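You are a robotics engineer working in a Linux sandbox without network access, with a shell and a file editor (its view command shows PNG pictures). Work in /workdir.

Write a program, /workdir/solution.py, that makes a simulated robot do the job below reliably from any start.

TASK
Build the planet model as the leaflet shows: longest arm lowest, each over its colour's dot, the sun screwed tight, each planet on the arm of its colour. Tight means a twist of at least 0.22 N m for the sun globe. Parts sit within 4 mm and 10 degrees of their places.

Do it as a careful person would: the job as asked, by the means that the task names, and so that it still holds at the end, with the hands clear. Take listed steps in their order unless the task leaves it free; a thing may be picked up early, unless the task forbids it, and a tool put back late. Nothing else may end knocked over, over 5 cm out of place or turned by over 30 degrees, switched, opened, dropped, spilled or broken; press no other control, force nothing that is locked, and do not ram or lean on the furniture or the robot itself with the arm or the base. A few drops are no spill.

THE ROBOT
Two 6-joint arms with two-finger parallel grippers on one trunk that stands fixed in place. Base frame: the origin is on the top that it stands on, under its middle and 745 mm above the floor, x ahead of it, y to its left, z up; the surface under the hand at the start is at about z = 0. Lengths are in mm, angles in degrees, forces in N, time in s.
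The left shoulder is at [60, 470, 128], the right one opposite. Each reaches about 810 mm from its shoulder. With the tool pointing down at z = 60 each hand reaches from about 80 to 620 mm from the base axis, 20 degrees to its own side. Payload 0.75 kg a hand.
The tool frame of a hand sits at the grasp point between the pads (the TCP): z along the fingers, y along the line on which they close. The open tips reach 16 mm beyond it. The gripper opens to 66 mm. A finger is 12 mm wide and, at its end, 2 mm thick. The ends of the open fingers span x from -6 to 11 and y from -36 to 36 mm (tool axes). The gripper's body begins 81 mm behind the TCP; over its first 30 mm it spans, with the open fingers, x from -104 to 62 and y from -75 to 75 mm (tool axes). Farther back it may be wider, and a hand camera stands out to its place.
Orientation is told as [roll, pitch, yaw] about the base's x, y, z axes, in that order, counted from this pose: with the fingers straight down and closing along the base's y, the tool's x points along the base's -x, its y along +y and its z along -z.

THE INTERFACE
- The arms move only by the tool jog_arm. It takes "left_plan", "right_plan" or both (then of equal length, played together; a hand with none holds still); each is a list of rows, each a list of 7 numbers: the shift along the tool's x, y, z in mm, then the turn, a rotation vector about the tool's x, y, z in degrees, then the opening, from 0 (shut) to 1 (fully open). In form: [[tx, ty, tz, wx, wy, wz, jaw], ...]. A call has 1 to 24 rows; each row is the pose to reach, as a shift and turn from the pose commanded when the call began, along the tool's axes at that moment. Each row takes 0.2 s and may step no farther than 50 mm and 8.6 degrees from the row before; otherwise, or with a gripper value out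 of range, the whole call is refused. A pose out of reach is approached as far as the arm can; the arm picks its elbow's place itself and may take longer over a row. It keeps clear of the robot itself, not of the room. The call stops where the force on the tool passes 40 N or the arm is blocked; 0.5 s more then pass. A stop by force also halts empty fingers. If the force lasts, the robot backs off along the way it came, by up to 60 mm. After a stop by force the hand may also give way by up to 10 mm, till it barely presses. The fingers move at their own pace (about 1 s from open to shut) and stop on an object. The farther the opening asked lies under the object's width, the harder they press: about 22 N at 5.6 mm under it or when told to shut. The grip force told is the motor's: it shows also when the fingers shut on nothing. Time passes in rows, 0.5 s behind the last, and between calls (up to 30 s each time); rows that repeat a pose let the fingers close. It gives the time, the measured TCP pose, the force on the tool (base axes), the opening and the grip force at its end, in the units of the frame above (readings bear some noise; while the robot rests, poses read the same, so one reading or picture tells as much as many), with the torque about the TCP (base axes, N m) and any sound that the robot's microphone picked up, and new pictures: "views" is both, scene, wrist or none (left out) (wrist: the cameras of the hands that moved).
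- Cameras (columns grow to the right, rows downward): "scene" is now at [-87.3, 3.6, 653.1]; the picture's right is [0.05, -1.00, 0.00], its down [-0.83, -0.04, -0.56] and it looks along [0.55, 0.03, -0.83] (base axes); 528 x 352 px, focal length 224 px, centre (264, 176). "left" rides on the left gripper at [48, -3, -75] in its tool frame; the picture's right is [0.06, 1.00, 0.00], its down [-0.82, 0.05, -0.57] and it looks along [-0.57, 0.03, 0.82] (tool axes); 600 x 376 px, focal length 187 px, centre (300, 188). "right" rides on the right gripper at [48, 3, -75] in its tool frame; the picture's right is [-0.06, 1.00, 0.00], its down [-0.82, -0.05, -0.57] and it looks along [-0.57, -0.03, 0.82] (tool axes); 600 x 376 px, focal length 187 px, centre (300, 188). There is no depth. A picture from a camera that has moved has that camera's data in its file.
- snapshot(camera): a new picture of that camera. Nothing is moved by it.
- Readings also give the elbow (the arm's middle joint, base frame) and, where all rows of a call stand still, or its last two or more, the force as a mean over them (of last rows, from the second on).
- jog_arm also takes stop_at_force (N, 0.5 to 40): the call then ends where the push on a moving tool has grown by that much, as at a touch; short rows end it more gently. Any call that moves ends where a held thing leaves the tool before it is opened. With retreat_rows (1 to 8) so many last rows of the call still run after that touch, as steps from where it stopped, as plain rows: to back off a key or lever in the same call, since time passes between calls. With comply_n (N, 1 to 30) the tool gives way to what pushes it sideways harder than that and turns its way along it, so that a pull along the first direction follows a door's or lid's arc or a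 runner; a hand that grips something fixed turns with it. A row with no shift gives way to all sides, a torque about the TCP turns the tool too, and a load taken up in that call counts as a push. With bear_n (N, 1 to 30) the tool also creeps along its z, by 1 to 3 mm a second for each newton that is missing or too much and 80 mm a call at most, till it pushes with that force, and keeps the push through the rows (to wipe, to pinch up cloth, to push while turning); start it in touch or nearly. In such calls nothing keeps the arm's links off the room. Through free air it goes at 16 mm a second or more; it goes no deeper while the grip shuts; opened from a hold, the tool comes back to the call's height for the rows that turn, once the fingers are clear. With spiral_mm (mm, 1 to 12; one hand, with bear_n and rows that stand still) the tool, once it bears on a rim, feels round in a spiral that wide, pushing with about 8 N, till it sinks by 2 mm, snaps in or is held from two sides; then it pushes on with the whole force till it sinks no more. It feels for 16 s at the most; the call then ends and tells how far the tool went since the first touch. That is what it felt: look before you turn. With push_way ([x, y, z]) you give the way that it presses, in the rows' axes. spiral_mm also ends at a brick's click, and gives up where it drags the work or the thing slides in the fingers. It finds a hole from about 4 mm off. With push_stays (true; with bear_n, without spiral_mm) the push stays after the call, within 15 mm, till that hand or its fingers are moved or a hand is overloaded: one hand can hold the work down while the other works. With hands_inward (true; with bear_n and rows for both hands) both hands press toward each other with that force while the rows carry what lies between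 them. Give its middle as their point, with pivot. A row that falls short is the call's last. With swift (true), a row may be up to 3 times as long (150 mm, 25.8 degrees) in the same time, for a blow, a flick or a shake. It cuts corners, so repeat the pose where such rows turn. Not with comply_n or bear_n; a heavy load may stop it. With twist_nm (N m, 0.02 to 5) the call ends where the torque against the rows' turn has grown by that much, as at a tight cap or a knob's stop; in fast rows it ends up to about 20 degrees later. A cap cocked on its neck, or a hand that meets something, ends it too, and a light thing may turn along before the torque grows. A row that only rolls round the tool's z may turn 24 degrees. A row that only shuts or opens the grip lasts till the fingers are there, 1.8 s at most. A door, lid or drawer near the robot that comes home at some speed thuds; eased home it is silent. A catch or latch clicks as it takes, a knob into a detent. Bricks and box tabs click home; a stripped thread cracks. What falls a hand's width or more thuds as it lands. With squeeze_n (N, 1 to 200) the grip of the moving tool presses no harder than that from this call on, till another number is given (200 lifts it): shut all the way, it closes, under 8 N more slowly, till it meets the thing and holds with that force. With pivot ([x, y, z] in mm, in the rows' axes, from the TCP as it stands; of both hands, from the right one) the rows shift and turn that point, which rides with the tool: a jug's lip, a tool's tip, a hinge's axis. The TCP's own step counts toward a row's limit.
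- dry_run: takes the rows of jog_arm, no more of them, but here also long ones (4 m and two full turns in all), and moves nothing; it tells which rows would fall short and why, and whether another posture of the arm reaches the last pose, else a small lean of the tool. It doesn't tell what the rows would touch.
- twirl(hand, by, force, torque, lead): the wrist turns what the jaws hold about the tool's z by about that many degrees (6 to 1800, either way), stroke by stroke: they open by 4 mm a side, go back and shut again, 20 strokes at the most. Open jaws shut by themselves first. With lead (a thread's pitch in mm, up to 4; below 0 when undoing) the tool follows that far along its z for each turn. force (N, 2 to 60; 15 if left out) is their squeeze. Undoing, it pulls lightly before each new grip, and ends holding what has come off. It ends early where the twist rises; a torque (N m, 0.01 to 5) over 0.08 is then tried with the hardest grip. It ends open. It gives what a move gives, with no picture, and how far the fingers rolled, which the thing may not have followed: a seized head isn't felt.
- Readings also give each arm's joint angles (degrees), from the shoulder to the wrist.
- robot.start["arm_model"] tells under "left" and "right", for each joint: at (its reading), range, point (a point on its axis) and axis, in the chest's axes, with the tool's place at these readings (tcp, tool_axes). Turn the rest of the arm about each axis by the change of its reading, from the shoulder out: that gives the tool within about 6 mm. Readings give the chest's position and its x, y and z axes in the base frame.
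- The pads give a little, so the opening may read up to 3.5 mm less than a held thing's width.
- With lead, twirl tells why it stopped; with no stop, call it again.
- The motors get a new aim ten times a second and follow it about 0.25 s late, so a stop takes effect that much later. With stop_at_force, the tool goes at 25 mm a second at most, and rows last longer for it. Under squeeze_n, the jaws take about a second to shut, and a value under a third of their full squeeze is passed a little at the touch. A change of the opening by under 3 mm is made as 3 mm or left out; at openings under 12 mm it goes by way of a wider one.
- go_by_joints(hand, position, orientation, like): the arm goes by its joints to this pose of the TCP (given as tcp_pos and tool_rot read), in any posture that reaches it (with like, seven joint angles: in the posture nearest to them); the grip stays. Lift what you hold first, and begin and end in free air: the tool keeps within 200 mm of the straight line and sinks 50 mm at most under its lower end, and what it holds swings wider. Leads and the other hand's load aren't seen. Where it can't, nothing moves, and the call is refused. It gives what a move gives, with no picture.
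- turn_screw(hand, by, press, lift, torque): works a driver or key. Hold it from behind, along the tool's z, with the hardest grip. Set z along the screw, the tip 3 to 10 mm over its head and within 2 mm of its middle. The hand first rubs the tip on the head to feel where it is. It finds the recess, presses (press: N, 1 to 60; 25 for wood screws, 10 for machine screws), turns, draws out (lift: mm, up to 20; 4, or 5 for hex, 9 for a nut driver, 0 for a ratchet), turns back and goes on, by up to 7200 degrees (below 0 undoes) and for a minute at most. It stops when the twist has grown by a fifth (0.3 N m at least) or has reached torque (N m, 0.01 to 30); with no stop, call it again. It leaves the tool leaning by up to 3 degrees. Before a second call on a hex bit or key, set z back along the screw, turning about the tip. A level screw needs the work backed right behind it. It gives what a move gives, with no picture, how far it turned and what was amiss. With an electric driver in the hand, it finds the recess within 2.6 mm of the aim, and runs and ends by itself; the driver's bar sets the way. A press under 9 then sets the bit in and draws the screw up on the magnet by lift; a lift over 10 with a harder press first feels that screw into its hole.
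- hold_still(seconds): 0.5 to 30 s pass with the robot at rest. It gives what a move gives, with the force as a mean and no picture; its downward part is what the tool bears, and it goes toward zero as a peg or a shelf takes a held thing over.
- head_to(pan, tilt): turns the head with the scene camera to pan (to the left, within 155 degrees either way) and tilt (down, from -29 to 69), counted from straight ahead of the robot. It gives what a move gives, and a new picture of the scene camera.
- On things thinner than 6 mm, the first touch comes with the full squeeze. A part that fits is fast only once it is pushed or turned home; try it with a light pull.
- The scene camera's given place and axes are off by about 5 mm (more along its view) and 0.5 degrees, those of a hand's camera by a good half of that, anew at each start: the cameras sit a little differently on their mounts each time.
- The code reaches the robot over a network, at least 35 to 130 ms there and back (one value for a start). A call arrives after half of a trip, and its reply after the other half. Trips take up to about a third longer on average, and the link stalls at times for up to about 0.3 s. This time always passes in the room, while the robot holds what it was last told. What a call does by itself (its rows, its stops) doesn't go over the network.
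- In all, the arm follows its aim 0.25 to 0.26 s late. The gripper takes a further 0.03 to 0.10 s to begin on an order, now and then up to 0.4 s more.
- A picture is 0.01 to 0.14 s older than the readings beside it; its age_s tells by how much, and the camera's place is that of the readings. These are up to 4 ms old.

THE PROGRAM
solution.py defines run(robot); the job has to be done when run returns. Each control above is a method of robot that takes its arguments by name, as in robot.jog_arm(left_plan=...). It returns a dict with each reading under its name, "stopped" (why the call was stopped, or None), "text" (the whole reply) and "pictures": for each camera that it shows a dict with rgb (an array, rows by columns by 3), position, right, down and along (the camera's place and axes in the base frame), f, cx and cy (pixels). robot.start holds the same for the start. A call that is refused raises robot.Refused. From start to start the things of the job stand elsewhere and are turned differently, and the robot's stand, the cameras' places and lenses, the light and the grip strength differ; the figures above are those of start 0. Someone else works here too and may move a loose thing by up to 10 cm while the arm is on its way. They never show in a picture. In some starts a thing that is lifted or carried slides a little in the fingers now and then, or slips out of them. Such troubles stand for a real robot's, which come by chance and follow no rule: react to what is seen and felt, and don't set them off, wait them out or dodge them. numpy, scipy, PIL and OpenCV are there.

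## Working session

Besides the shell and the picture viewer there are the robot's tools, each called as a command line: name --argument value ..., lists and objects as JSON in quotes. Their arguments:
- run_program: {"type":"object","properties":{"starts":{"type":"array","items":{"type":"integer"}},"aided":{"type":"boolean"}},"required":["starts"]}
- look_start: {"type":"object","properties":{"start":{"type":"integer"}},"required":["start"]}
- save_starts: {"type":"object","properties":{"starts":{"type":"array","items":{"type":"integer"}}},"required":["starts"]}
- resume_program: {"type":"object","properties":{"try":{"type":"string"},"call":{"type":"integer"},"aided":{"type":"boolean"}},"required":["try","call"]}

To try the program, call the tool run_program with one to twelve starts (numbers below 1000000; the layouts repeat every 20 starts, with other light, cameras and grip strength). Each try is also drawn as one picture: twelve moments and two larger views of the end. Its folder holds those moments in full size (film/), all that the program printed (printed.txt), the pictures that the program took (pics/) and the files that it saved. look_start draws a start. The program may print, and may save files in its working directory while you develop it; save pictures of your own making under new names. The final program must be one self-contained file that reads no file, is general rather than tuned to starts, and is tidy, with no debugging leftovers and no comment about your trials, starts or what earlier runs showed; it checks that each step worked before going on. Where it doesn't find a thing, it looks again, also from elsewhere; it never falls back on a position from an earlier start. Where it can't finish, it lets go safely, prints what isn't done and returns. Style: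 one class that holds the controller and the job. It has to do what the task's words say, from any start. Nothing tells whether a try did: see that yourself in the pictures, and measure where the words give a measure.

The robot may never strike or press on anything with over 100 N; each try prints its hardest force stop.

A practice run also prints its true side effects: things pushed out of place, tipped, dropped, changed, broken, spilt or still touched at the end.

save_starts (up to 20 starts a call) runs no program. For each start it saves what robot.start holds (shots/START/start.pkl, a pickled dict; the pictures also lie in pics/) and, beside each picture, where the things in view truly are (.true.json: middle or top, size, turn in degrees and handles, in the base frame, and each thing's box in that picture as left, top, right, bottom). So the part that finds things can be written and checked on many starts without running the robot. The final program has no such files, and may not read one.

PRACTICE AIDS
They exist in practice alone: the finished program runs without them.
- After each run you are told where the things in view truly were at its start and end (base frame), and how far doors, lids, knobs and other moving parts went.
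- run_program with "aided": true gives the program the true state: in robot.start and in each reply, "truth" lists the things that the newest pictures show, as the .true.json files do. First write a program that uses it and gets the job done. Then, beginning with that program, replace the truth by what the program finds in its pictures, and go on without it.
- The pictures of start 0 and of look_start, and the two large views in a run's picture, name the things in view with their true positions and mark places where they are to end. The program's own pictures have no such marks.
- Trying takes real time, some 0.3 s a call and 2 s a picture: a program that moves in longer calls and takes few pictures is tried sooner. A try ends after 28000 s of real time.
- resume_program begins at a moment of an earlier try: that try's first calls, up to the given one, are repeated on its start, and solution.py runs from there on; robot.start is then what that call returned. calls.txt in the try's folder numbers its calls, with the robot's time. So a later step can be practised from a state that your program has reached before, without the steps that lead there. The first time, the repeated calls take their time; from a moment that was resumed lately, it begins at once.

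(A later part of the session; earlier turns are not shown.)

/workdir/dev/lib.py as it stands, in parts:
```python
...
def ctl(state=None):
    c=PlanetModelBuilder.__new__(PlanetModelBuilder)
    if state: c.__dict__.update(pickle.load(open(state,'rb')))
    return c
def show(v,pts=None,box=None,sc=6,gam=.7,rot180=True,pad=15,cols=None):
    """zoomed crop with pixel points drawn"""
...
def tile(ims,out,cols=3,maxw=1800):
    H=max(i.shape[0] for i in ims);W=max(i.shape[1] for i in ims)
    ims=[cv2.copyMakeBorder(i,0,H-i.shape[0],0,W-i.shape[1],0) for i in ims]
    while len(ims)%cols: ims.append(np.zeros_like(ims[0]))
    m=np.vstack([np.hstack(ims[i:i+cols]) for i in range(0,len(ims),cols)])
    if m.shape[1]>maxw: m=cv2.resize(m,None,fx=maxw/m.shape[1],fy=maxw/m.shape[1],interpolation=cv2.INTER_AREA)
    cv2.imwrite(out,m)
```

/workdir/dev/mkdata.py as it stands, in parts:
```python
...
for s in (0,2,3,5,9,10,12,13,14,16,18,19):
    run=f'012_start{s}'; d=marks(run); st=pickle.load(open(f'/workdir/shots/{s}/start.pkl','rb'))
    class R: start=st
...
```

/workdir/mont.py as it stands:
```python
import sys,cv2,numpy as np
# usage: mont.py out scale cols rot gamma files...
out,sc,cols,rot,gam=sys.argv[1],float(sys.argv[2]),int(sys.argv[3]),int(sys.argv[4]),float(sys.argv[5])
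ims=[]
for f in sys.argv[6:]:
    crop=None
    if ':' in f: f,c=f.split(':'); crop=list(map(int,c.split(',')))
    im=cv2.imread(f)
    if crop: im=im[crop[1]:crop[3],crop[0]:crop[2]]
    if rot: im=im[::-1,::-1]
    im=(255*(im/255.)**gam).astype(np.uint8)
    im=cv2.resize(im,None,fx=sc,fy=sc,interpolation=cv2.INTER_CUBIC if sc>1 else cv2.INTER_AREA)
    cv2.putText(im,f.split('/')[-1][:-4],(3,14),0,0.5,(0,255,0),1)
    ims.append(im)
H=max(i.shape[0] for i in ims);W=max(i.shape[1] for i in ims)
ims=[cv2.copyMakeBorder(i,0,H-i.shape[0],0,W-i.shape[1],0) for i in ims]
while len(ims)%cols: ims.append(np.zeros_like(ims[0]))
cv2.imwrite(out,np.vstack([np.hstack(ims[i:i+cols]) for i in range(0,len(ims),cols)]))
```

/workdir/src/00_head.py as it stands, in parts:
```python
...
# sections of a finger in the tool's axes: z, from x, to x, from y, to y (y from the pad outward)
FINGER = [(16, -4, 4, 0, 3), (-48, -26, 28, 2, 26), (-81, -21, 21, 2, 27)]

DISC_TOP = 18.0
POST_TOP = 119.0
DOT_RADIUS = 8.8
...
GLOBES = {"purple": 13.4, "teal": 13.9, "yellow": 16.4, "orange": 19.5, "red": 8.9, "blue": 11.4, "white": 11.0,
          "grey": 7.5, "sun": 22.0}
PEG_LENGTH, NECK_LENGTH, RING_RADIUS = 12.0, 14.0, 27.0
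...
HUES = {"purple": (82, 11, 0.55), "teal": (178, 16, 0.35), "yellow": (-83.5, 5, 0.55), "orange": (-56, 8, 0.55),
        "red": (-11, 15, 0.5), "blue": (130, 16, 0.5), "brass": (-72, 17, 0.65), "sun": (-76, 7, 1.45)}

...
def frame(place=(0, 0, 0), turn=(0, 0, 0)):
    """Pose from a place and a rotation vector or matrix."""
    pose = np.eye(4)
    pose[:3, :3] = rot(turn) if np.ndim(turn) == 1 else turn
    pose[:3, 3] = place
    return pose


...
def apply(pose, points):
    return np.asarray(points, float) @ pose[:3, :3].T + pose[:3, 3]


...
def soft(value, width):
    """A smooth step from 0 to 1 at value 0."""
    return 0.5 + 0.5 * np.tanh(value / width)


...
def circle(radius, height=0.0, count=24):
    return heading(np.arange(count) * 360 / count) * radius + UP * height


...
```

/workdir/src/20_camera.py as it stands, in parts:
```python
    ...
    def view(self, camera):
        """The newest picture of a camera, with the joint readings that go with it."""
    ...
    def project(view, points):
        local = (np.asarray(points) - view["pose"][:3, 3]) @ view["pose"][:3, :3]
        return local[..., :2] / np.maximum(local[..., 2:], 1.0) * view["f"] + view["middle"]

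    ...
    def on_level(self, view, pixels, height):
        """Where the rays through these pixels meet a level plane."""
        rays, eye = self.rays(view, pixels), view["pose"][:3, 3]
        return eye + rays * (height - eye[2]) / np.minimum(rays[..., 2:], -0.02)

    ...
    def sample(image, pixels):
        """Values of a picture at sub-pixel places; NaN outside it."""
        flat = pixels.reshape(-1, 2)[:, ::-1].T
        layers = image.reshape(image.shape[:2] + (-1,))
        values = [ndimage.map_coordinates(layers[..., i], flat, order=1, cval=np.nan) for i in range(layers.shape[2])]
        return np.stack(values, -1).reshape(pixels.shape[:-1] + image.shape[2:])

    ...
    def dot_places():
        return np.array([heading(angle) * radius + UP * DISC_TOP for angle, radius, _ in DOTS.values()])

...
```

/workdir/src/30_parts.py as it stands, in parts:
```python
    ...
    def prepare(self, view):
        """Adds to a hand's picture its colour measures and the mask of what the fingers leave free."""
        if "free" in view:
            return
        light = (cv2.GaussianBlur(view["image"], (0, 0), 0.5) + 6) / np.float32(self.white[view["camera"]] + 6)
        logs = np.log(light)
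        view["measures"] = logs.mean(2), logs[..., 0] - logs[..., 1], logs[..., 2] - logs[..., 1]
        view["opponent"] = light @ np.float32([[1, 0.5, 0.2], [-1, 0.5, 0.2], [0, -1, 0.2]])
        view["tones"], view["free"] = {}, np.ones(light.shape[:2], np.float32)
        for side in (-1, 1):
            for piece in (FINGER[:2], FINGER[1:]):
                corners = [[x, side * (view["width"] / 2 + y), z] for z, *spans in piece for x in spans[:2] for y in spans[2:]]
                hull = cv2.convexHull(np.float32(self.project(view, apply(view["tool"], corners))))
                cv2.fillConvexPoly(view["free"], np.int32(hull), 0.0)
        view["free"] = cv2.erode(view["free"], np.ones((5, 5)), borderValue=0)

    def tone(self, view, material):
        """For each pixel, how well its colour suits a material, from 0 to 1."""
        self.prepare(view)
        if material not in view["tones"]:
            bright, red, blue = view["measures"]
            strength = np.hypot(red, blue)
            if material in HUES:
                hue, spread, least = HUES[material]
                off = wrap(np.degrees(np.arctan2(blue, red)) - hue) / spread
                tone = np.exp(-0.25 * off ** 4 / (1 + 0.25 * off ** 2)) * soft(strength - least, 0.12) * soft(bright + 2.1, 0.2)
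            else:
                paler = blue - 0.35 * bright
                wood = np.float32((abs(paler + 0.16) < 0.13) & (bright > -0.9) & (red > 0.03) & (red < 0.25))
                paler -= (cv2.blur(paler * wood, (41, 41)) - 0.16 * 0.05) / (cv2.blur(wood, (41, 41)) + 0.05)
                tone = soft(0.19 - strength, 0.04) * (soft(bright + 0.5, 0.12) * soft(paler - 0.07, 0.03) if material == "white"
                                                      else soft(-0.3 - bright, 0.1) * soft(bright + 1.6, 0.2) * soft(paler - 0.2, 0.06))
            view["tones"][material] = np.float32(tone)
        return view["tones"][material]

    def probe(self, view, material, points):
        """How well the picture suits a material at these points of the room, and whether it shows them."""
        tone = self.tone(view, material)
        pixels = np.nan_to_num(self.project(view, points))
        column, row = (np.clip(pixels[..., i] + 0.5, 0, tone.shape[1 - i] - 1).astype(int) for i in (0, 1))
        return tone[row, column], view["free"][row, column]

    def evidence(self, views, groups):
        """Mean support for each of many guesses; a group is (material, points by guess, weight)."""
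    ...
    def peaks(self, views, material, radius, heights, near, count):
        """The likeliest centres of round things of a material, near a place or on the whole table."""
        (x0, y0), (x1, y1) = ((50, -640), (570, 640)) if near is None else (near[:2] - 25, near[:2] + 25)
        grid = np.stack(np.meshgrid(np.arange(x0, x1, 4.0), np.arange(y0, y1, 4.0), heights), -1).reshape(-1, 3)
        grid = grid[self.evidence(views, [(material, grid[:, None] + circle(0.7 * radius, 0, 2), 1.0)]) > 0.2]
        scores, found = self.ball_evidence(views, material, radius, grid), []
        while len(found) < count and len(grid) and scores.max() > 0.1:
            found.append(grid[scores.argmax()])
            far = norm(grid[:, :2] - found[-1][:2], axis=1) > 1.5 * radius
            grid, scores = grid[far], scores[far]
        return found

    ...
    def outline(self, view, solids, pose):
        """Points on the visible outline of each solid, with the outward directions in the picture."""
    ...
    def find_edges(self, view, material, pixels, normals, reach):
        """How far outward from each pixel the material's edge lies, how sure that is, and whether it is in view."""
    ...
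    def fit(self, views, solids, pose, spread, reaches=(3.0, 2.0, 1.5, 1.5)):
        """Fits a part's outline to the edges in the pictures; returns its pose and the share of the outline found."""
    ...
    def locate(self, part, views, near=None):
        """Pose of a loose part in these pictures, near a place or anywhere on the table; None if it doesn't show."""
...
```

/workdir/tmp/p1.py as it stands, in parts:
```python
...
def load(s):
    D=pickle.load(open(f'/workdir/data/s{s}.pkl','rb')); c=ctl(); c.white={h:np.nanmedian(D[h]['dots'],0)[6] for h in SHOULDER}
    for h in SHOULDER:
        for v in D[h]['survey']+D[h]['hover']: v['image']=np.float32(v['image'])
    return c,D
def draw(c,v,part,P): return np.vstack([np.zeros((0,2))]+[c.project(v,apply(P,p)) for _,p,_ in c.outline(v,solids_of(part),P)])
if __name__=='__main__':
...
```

run_program --starts '[10]' --aided true

```text
start 10: the program ran to its end; ended at 79 s after 106 calls; force stops 0; side effects: none; picture: runs/014_start10/film.png
truly, at the start (base frame, mm): planet model base middle [351.0, 14.0, 60.0], turned -104.0 degrees; purple planet arm middle [272.0, 274.0, 55.0], turned 1.0 degrees; neptune globe middle [380.0, -268.0, 27.0], turned 4.0 degrees; teal planet arm middle [117.0, 321.0, 10.0], turned -90.0 degrees; uranus globe middle [170.0, -306.0, 20.0], turned -13.0 degrees; yellow planet arm middle [257.0, 216.0, 44.0], turned 1.0 degrees; saturn globe middle [340.0, -365.0, 33.0], turned 180.0 degrees; orange planet arm middle [247.0, 332.0, 39.0], turned 1.0 degrees; jupiter globe middle [456.0, -303.0, 34.0], turned 63.0 degrees; red planet arm middle [413.0, 334.0, 33.0], turned -179.0 degrees; mars globe middle [164.0, -373.0, 15.0], turned 22.0 degrees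; blue planet arm middle [421.0, 218.0, 28.0], turned -179.0 degrees; earth globe middle [340.0, -445.0, 27.0], turned 180.0 degrees; white planet arm middle [426.0, 392.0, 22.0], turned -179.0 degrees; venus globe middle [266.0, -325.0, 25.0], turned 169.0 degrees; grey planet arm middle [434.0, 276.0, 17.0], turned -179.0 degrees
truly, at the end (base frame, mm): planet model base middle [351.0, 14.0, 60.0], turned -104.0 degrees; purple planet arm middle [272.0, 274.0, 55.0], turned 1.0 degrees; neptune globe middle [380.0, -268.0, 27.0], turned 4.0 degrees; teal planet arm middle [117.0, 321.0, 10.0], turned -90.0 degrees; uranus globe middle [170.0, -306.0, 20.0], turned -13.0 degrees; yellow planet arm middle [257.0, 216.0, 44.0], turned 1.0 degrees; saturn globe middle [340.0, -365.0, 33.0], turned 180.0 degrees; orange planet arm middle [247.0, 332.0, 39.0], turned 1.0 degrees; jupiter globe middle [456.0, -303.0, 34.0], turned 63.0 degrees; red planet arm middle [413.0, 334.0, 33.0], turned -179.0 degrees; mars globe middle [164.0, -373.0, 15.0], turned 22.0 degrees; blue planet arm middle [421.0, 218.0, 28.0], turned -179.0 degrees; earth globe middle [340.0, -445.0, 27.0], turned 180.0 degrees; white planet arm middle [426.0, 392.0, 22.0], turned -179.0 degrees; venus globe middle [266.0, -325.0, 25.0], turned 169.0 degrees; grey planet arm middle [434.0, 276.0, 17.0], turned -179.0 degrees
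```

```bash
cd /workdir; head -9 runs/014_start10/log.txt | cut -c1-400; grep -A6 DRY runs/014_start10/log.txt | grep -v DRY | cut -c1-70 | sort | uniq -c | sort -rn | head; grep -v '^   ' runs/014_start10/log.txt | grep -v DRY | cut -c1-220
```

```text
[c8 v0 t2 w3] DRY -55 0 0 
   left hand would fall short: row 1 (row 1: the arm would meet the robot's body; short by 99.0 mm and 16.0 degrees; no clear posture reaches the last pose from here)
   left hand would fall short: row 1 (row 1: the arm would meet the robot's body; short by 76.0 mm and 12.0 degrees; no clear posture reaches the last pose from here)
   left hand would fall short: row 1 (row 1: the arm would meet the robot's body; short by 43.0 mm and 7.0 degrees; no clear posture reaches the last pose from here)
   left hand would fall short: row 1 (row 1: the arm would meet the robot's body; short by 23.0 mm and 4.0 degrees; no clear posture reaches the last pose from here; it does with the tool turned by [12.0, 9.0, 0.0] degrees about the base axes)
   every row is in reach
   every row is in reach
[c14 v0 t2 w4] DRY -55 0 -15 
   left hand would fall short: row 1 (row 1: the arm would meet the robot's body; short by 101.0 mm and 16.0 degrees; no clear posture reaches the last pose from here)
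     56    left hand would fall short: row 1 (row 1: the arm would meet the ro
     18    every row is in reach
     10    left hand would fall short: row 1 (row 1: joint 6 at its end (1 is 
[c88 v2 t14 w20] sighting left 8 [1] [345.06  11.94] [-0.04  0.04  0.03  1.31  1.07  0.44  3.64  4.15  0.8  -0.01  0.42 -0.66  0.02 -0.02 -0.02]
[c89 v3 t17 w24] sighting left 6 [3] [347.37  15.94] [-0.04 -0.15  0.03  1.53  1.18  0.91  4.25  4.89 -0.43  2.69 -0.29 -1.46  0.09  0.25  0.12]
[c90 v4 t20 w26] sighting left 8 [4] [347.32  15.34] [-0.05 -0.14  0.03  1.56  1.07  1.58  3.87  4.97  0.42  1.71 -0.5  -0.71  0.2   0.32  0.16]
[c91 v5 t24 w31] sighting left 8 [7] [346.58  15.07] [-0.05 -0.1   0.13  1.67  0.93  1.51  3.7   5.33  0.53  1.42  0.1  -1.14  0.23  0.36  0.19]
[c92 v6 t28 w34] sighting left 8 [10] [346.48  15.52] [-0.05 -0.2   0.19  1.69  0.97  1.47  4.22  5.39 -0.63  1.05  0.76 -1.58  0.26  0.39  0.21]
[c93 v7 t32 w38] sighting left 8 [16] [346.37  15.62] [-0.05 -0.04  0.1   1.63  1.01  1.47  3.8   5.19  0.08  1.01  0.56 -2.06  0.17  0.41  0.22]
[c94 v8 t36 w42] sighting left 8 [41] [346.38  15.35] [-0.05  0.03 -0.04  1.61  1.09  1.44  3.44  5.15 -0.28  1.65  0.79 -2.17  0.18  0.34  0.17]
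[c95 v9 t39 w46] sighting left 7 [43] [346.26  15.48] [-0.05  0.07 -0.1   1.62  1.15  1.5   3.37  5.15 -0.6   1.63  0.87 -2.52  0.16  0.34  0.17]
[c97 v10 t48 w53] sighting right 8 [2] [340.87  17.74] [-0.03  0.22  0.11  1.32  2.37  0.4   8.43  0.27  0.65 -0.02 -0.43  0.8   0.05  0.02  0.02]
[c98 v11 t52 w57] sighting right 8 [6] [349.01  18.24] [-0.02 -0.15 -0.08  1.05  3.05  2.36 10.78  2.54 -1.9  -1.36  1.81  3.92 -0.02 -0.06  0.01]
[c99 v12 t54 w60] sighting right 8 [9] [349.22  18.73] [-0.02 -0.05 -0.08  0.97  2.87  1.76  9.84  2.29  0.3  -2.2   1.51  5.36  0.13 -0.05  0.02]
[c100 v13 t58 w64] sighting right 8 [15] [351.61  19.05] [-0.02 -0.32 -0.31  0.82  3.27  2.74 11.22  3.59 -1.81 -1.33  1.02  6.88  0.17 -0.06  0.02]
[c101 v14 t62 w67] sighting right 8 [16] [351.24  19.28] [-0.02 -0.22 -0.36  0.84  3.24  2.73 10.81  3.3  -0.89 -1.19  0.56  7.14  0.14 -0.06  0.01]
[c102 v15 t65 w71] sighting right 8 [28] [351.01  18.84] [-0.02 -0.18 -0.31  0.81  3.23  2.9  10.68  3.32 -0.98 -1.24  0.33  6.24 -0.01 -0.04  0.03]
[c103 v16 t70 w75] sighting right 8 [35] [350.93  19.06] [-0.02 -0.16 -0.37  0.82  3.25  2.92 10.6   3.25 -1.05 -0.97  0.3   6.31 -0.   -0.06  0.01]
[c104 v17 t73 w78] sighting right 7 [39] [350.88  18.99] [-0.02 -0.13 -0.44  0.82  3.32  2.84 10.61  3.28 -1.49 -0.99  0.36  6.03 -0.02 -0.07  0.01]
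[c106 v17 t79 w84] STATE cal call 106
```

```bash
cd /workdir; python3 - <<'E'
import re
L=open('runs/014_start10/log.txt').read().split('\n')
for i,l in enumerate(L):
    if 'DRY' in l:
        o=[]
        for x in L[i+1:i+7]:
            o.append('ok  ' if 'every row' in x else 'J6  ' if 'joint 6' in x else 'B'+re.search(r'short by (\d+)',x)[1].ljust(3)+('' if 'no clear posture' in x else '*'))
        print(l.split('DRY')[1].ljust(14),*o)
E
python3 - <<'E'
import sys; sys.path.insert(0,'/workdir/tmp')
from p1 import *
c,D=load(10); V=D['left']['survey']; ims=[]
for i in (0,5):
    v=V[i]; pts=[c.project(v,SHOULDER['left']*[1,1,0]+circle(r,z,90)) for r,z in ((100,0),(60,60),(60,128))]
    ims.append(show(v,pts,box=[0,0,600,376],sc=1.5,gam=.45))
tile(ims,'/workdir/tmp/m1.png',2)
E
```

```text
 -55 0 0       B99  B76  B43  B23  ok   ok  
 -55 0 -15     B101 B81  B37  ok   ok   ok  
 -55 0 -30     B100 B89  B46  ok   ok   ok  
 -55 90 0      B104 B102 B100 B88  B74  B51 
 -55 180 0     B101 B100 B99  B77  B12  ok  
 -55 180 20    B100 B99  B95  B72  J6   J6  
 -55 180 40    B97  B96  B94  B84  J6   J6  
 0 0 0         B71  B53  B32  B19  ok   ok  
 0 0 -15       B72  B49  B23  ok   ok   ok  
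 0 0 -30       B77  B53  B30  ok   ok   ok  
 0 90 0        B99  B91  B75  B62  B46  B22 
 0 180 0       B93  B81  B65  B39  B6   ok  
 0 180 20      B89  B83  B57  J6   J6   J6  
 0 180 40      B85  B80  B64  J6   J6   J6  
```

View /workdir/tmp/m1.png

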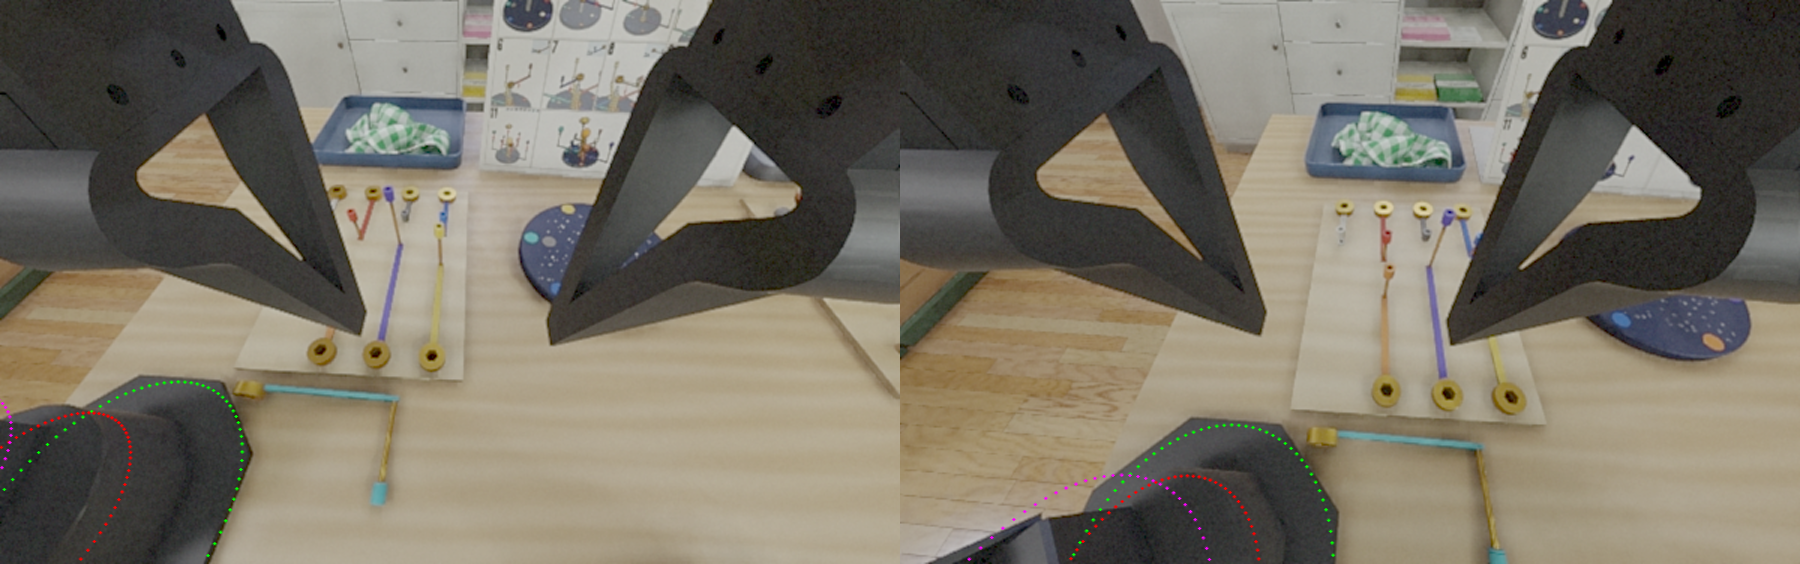

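```bash
cd /workdir; cat > tmp/l1.py <<'E'
import sys; sys.path.insert(0,'/workdir/tmp')
from p1 import *
ims=[]
for s in range(20):
    st=pickle.load(open(f'/workdir/shots/{s}/start.pkl','rb')); c=ctl(); c.reading=st; v=c.view('scene')
    X,Y=np.mgrid[800:420:-2.5,520:-520:-2.5]; P=np.stack([X,Y,0*X],-1)
    im=np.nan_to_num(c.sample(v['image'],c.project(v,P))); im=(255*(im/255)**.6).astype('u1')[...,::-1].copy()
    for x in (500,550,600): cv2.line(im,(0,int((800-x)/2.5)),(20,int((800-x)/2.5)),(0,0,255)); im[int((800-x)/2.5),::6]=(0,0,255)
    for y in (-200,0,200): im[::6,int((520-y)/2.5)]=(0,255,0)
    cv2.putText(im,str(s),(3,14),0,.5,(0,255,255)); ims.append(im)
tile(ims,'/workdir/tmp/m1.png',4)
E
python3 tmp/l1.py
```

```text
(no output)
```

View /workdir/tmp/m1.png

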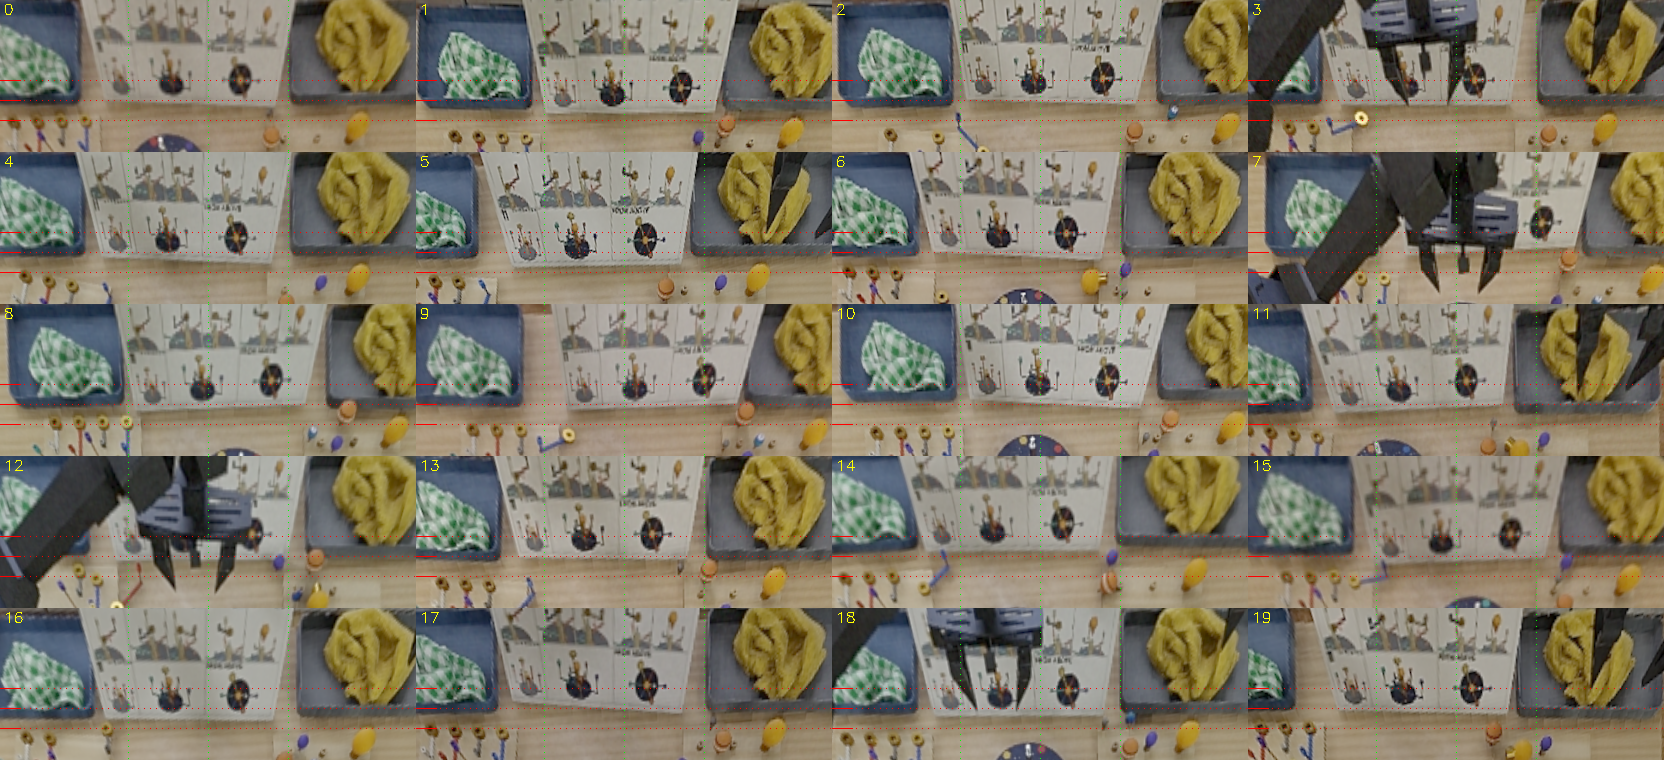

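```bash
cd /workdir; python3 mont.py tmp/m1.png 6 1 0 0.6 shots/0/pics/*scene.png:140,25,430,145; ls shots/0/pics
```

```text
000_left.json
000_left.png
000_left.true.json
000_right.json
000_right.png
000_right.true.json
000_scene.json
000_scene.png
000_scene.true.json[ WARN:0@0.005] global loadsave.cpp:275 findDecoder imread_('shots/0/pics/*scene.png'): can't open/read file: check file path/integrity
Traceback (most recent call last):
  File "/workdir/mont.py", line 9, in <module>
    if crop: im=im[crop[1]:crop[3],crop[0]:crop[2]]
                ~~^^^^^^^^^^^^^^^^^^^^^^^^^^^^^^^^^
TypeError: 'NoneType' object is not subscriptable
```

View /workdir/tmp/m1.png

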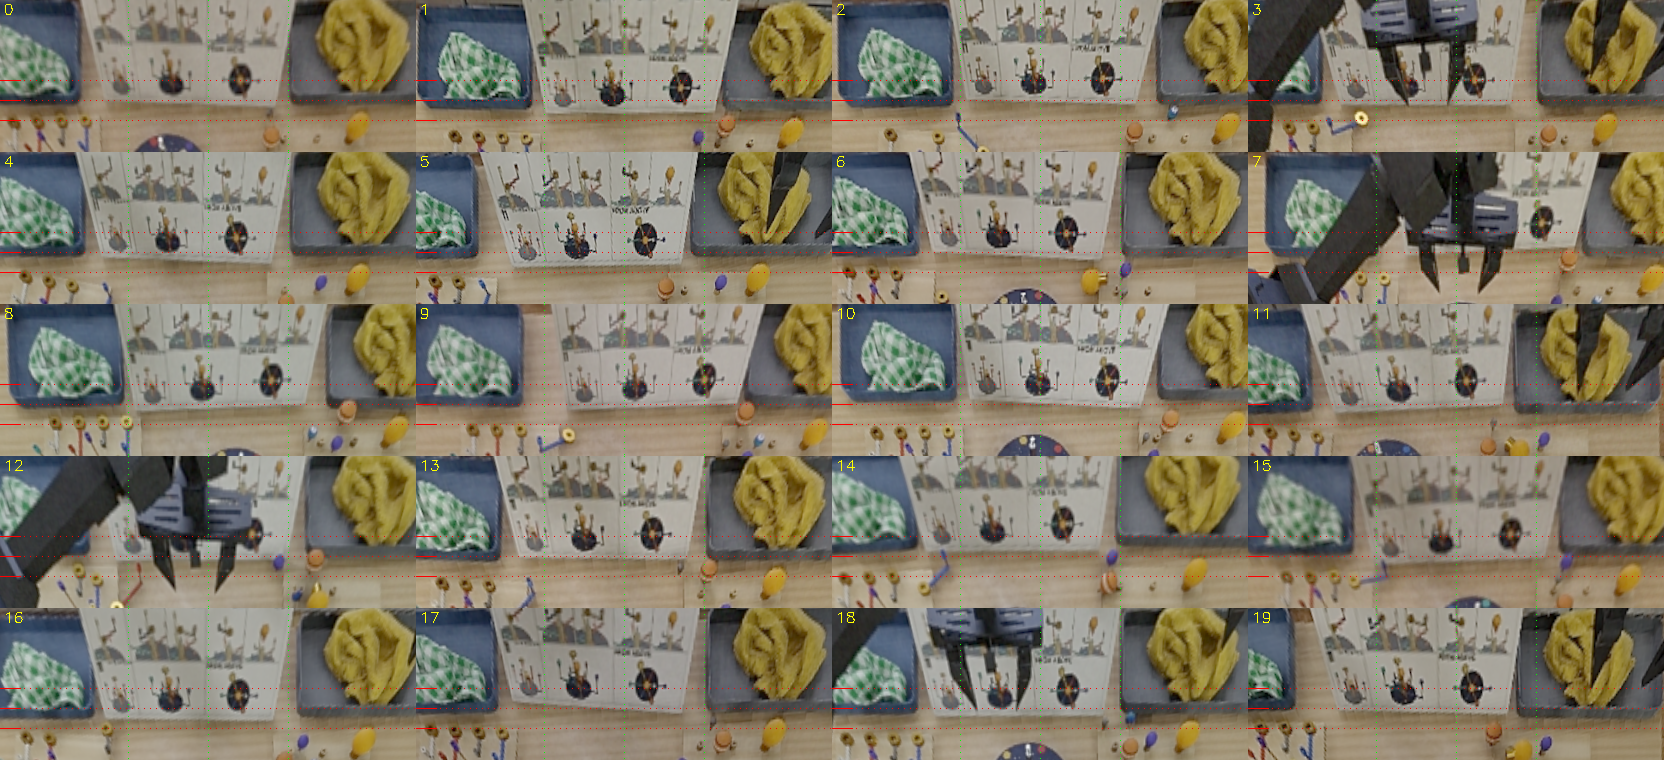

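```bash
cd /workdir; python3 - <<'E'
import sys; sys.path.insert(0,'/workdir/tmp')
from p1 import *
st=pickle.load(open(f'/workdir/shots/0/start.pkl','rb')); c=ctl(); c.reading=st; v=c.view('scene')
b=c.on_level(v,[[207,121],[322,126]],0); print(b)
g=v['image'].mean(2); print(np.round(g[40:52,215]),np.round(g[112:130,215]))
for z in (100,150,200,250,300): t=c.on_level(v,[[202,44],[327,49]],z); print(z,t.round().tolist(),norm(t[0]-t[1]).round())
print(norm(b[0]-b[1]))
E
```

```text
[[ 610.54  273.85    0.  ]
 [ 604.14 -203.41    0.  ]]
[ 94.  97.  99.  98.  97. 116. 119. 118. 118. 119. 125. 127.] [108. 112. 108. 108. 110. 111. 110. 109.  92. 107. 115. 114.  64.  42.  37.  49.  89. 100.]
100 [[1037.0, 358.0, 100.0], [1019.0, -245.0, 100.0]] 604.0
150 [[935.0, 326.0, 150.0], [919.0, -223.0, 150.0]] 549.0
200 [[834.0, 294.0, 200.0], [819.0, -200.0, 200.0]] 494.0
250 [[732.0, 262.0, 250.0], [719.0, -178.0, 250.0]] 440.0
300 [[630.0, 230.0, 300.0], [619.0, -155.0, 300.0]] 385.0
477.297649477631
```

```bash
cd /workdir; python3 - <<'E'
import re
p='src/30_parts.py'; s=open(p).read()
s=s.replace("""soft(bright + 2.1, 0.2)
""","""soft(bright + 2.1, 0.2)
                tone = cv2.morphologyEx(np.float32(tone), cv2.MORPH_CLOSE, np.ones((5, 5)))
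""")
s=s.replace("""        view["free"] = cv2.erode(""","""        for dot in self.dot_places():
            corners = apply(self.base, dot + circle(DOT_RADIUS + 3))
            if apply(inv(view["pose"]), corners)[:, 2].min() > 20:
                cv2.fillConvexPoly(view["plain"], np.int32(self.project(view, corners)), 0.0)
        view["free"] = cv2.erode(""")
s=s.replace("""view["tones"], view["free"] = {}, np.ones(light.shape[:2], np.float32)""","""view["tones"], (view["free"], view["plain"]) = {}, np.ones((2, *light.shape[:2]), np.float32)""")
s=s.replace("return tone[row, column], view[\"free\"][row, column]","return tone[row, column], view[\"free\"][row, column] * view[\"plain\"][row, column]")
s=s.replace("""        grid = grid[self.evidence(""","""        grid[:, 2] += DISC_TOP * (norm(grid[:, :2] - self.base[:2, 3], axis=1) < DISC_RADIUS)
        grid = grid[self.evidence(""")
open(p,'w').write(s)
p='src/00_head.py'; s=open(p).read()
s=s.replace("DISC_TOP = 18.0","DISC_RADIUS, DISC_TOP = 100.0, 18.0").replace("(16, -4, 4, 0, 3)","(16, -4, 7, 0, 3)")
open(p,'w').write(s)
p='tmp/p1.py'; s=open(p).read()
s=s.replace("    return c,D\n","    t=D['truth'][0]; c.base=frame([*t['centre'][:2],0],[0,0,t['yaw']])\n    return c,D\n")
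open(p,'w').write(s)
E
cat > tmp/g2.py <<'E'
import sys; sys.path.insert(0,'/workdir/tmp')
from p1 import *
res={k:[] for k in GLOBES}
for s in (0,5,9,10,12,14,16,18,19):
    c,D=load(s); V=D['right']['survey']; W=V+D['right']['hover']; o=[]
    for k in GLOBES:
        P,sc,su=c.locate(('globe',k),V); o.append(f'{k[:3]} {sc:.2f}/{su:.2f}')
        if P is None: continue
        # radius by mean edge offset
        R=GLOBES[k]
        for it in range(4):
            sol=[(k,np.zeros((1,3)),R)]; P=c.fit(W,sol,frame(P[:3,3]),[3,3,3,.01,.01,.01])[0]; d=[];w=[]
            for v in W:
                for m,p,n in c.outline(v,sol,P):
                    px=c.project(v,apply(P,p)); off,sure,sh=c.find_edges(v,m,px,n,2.5); z=apply(inv(v['pose']),P[:3,3])[2]
                    if z<330: d+=list(off[sure>.5]*z/187)
            R+=np.median(d)
        res[k].append([R,P[2,3]-R])
    print(s,*o)
for k in res: a=np.array(res[k]); print(k,GLOBES[k],np.median(a[:,0]).round(2),a[:,0].round(1),a[:,1].round())
E
python3 tmp/g2.py
```

```text
0 pur 0.95/0.90 tea 0.95/0.89 yel 0.94/0.96 ora 0.88/0.77 red 0.52/0.62 blu 0.34/0.51 whi 0.90/0.90 gre 0.68/0.60 sun 0.86/0.56
5 pur 0.93/0.80 tea 0.93/0.91 yel 0.96/0.91 ora 0.83/0.72 red 0.54/0.68 blu 0.48/0.45 whi 0.92/0.90 gre 0.82/0.68 sun 0.86/0.48
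9 pur 0.95/0.83 tea 0.94/0.84 yel 0.95/0.57 ora 0.78/0.78 red 0.49/0.64 blu 0.35/0.44 whi 0.82/0.85 gre 0.86/0.81 sun 0.85/0.53
10 pur 0.96/0.94 tea 0.93/0.92 yel 0.96/0.89 ora 0.86/0.85 red 0.87/0.79 blu 0.64/0.65 whi 0.85/0.92 gre 0.90/0.91 sun 0.84/0.46
12 pur 0.89/0.92 tea 0.95/0.94 yel 0.94/0.80 ora 0.83/0.75 red 0.55/0.64 blu 0.65/0.65 whi 0.80/0.91 gre 0.88/0.85 sun 0.80/0.46
14 pur 0.89/0.90 tea 0.93/0.92 yel 0.95/0.91 ora 0.86/0.72 red 0.50/0.62 blu 0.42/0.45 whi 0.88/0.89 gre 0.84/0.83 sun 0.86/0.53
16 pur 0.94/0.90 tea 0.94/0.92 yel 0.95/0.84 ora 0.92/0.87 red 0.84/0.71 blu 0.64/0.60 whi 0.88/0.90 gre 0.93/0.83 sun 0.85/0.50
18 pur 0.94/0.85 tea 0.94/0.92 yel 0.95/0.88 ora 0.87/0.86 red 0.85/0.81 blu 0.75/0.74 whi 0.87/0.90 gre 0.75/0.84 sun 0.83/0.54
19 pur 0.94/0.89 tea 0.96/0.87 yel 0.96/0.87 ora 0.78/0.73 red 0.69/0.71 blu 0.49/0.48 whi 0.91/0.77 gre 0.82/0.75 sun 0.87/0.42
purple 13.4 13.3 [13.1 13.3 13.3 13.3 13.3 13.2 13.3 13.4 13.4] [20. 20. 21. 21. 12. 13. 19. 22. 22.]
teal 13.9 13.76 [13.7 13.6 13.7 14.  13.9 13.7 13.8 13.8 13.8] [-1. 12. 12. 11. 20. 11. 19. 19. 20.]
yellow 16.4 16.33 [16.3 16.1 16.3 16.4 16.4 15.9 16.4 16.4 16.1] [24. 23. 14. 24. 23. 25. 23. 23. 25.]
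orange 19.5 19.56 [19.2 19.3 19.5 19.8 19.7 19.  19.8 19.8 19.6] [21. 12. 22. 21. 20. 10. 19. 20. 12.]
red 8.9 8.85 [8.7 8.9 8.5 9.  8.8 8.9 8.9 8.9 8.9] [20. 12. 21. 11. 20. 13. 11. 10. 20.]
blue 11.4 11.0 [10.6 11.  11.  11.1 11.  10.7 11.1 11.1 11. ] [28. 21. 22. 22.  8. 27. 19.  1. 20.]
white 11.0 10.97 [11.  11.1 11.  10.9 11.  11.  10.9 10.9 11.1] [19. 19. 20. 20. 20. 11. 19. 20. -1.]
grey 7.5 7.83 [6.7 7.9 7.8 7.9 7.8 7.8 7.9 7.8 7.8] [ 8. 18. 21. 21. 20. 21. 21. 21. 20.]
sun 22.0 23.51 [23.3 23.5 23.5 23.6 23.8 23.1 23.6 23.1 23.7] [23. 22. 26. 24.  7. 25. 22. 24.  7.]
```

```bash
cd /workdir; python3 - <<'E'
p='src/30_parts.py'; s=open(p).read()
s=s.replace("""                tone = cv2.morphologyEx(""","""                for marking in MARKINGS.get(material, ()):
                    tone = np.maximum(tone, cv2.dilate(np.float32(tone), np.ones((9, 9))) * self.tone(view, marking))
                tone = cv2.morphologyEx(""")
open(p,'w').write(s)
p='src/00_head.py'; s=open(p).read()
s=s.replace(""""sun": (-76, 7, 1.45)}""",""""sun": (-76, 7, 1.45),
        "green": (180, 40, 0.4)}
MARKINGS = {"red": ["white"], "blue": ["white", "green"]}""").replace('"grey": 7.5, "sun": 22.0','"grey": 7.9, "sun": 23.7')
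open(p,'w').write(s)
E
python3 tmp/g2.py | cut -c1-150 | grep -v -E '^(purple|teal|yellow|white)'
```

```text
0 pur 0.95/0.90 tea 0.95/0.89 yel 0.94/0.96 ora 0.88/0.77 red 0.84/0.73 blu 0.84/0.68 whi 0.90/0.90 gre 0.65/0.59 sun 0.83/0.70
5 pur 0.93/0.80 tea 0.93/0.91 yel 0.96/0.91 ora 0.83/0.72 red 0.87/0.77 blu 0.86/0.68 whi 0.92/0.90 gre 0.78/0.66 sun 0.84/0.72
9 pur 0.95/0.83 tea 0.94/0.84 yel 0.95/0.57 ora 0.78/0.78 red 0.87/0.81 blu 0.81/0.71 whi 0.82/0.85 gre 0.84/0.83 sun 0.80/0.73
10 pur 0.96/0.94 tea 0.93/0.92 yel 0.96/0.89 ora 0.86/0.85 red 0.91/0.84 blu 0.94/0.81 whi 0.85/0.92 gre 0.89/0.90 sun 0.82/0.80
12 pur 0.89/0.92 tea 0.95/0.94 yel 0.94/0.80 ora 0.83/0.75 red 0.86/0.82 blu 0.71/0.63 whi 0.80/0.91 gre 0.87/0.87 sun 0.80/0.73
14 pur 0.89/0.90 tea 0.93/0.92 yel 0.95/0.91 ora 0.86/0.72 red 0.83/0.71 blu 0.82/0.68 whi 0.88/0.89 gre 0.81/0.81 sun 0.82/0.66
16 pur 0.94/0.90 tea 0.94/0.92 yel 0.95/0.84 ora 0.92/0.87 red 0.90/0.72 blu 0.87/0.89 whi 0.88/0.90 gre 0.93/0.88 sun 0.83/0.79
18 pur 0.94/0.85 tea 0.94/0.92 yel 0.95/0.88 ora 0.87/0.86 red 0.93/0.80 blu 0.75/0.70 whi 0.87/0.90 gre 0.74/0.86 sun 0.81/0.77
19 pur 0.94/0.89 tea 0.96/0.87 yel 0.96/0.87 ora 0.78/0.73 red 0.91/0.88 blu 0.88/0.70 whi 0.91/0.77 gre 0.77/0.76 sun 0.85/0.57
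orange 19.5 19.56 [19.2 19.3 19.5 19.8 19.7 19.  19.8 19.8 19.6] [21. 12. 22. 21. 20. 10. 19. 20. 12.]
red 8.9 8.75 [8.3 8.7 8.3 9.  8.7 8.4 8.8 8.9 8.8] [19. 11. 21. 11. 20. 13. 11. 11. 20.]
blue 11.4 11.18 [10.9 11.3 11.2 11.2 11.1 10.8 11.3 11.4 11.1] [22. 21. 22. 22.  8. 21. 19.  0. 20.]
grey 7.9 7.82 [6.8 7.9 7.8 7.9 7.8 7.8 7.9 7.8 7.8] [ 9. 18. 21. 21. 20. 21. 21. 21. 20.]
sun 23.7 23.68 [23.5 23.6 23.7 23.6 23.8 23.2 23.9 24.  23.7] [23. 22. 25. 24.  6. 24. 21. 23.  7.]
```

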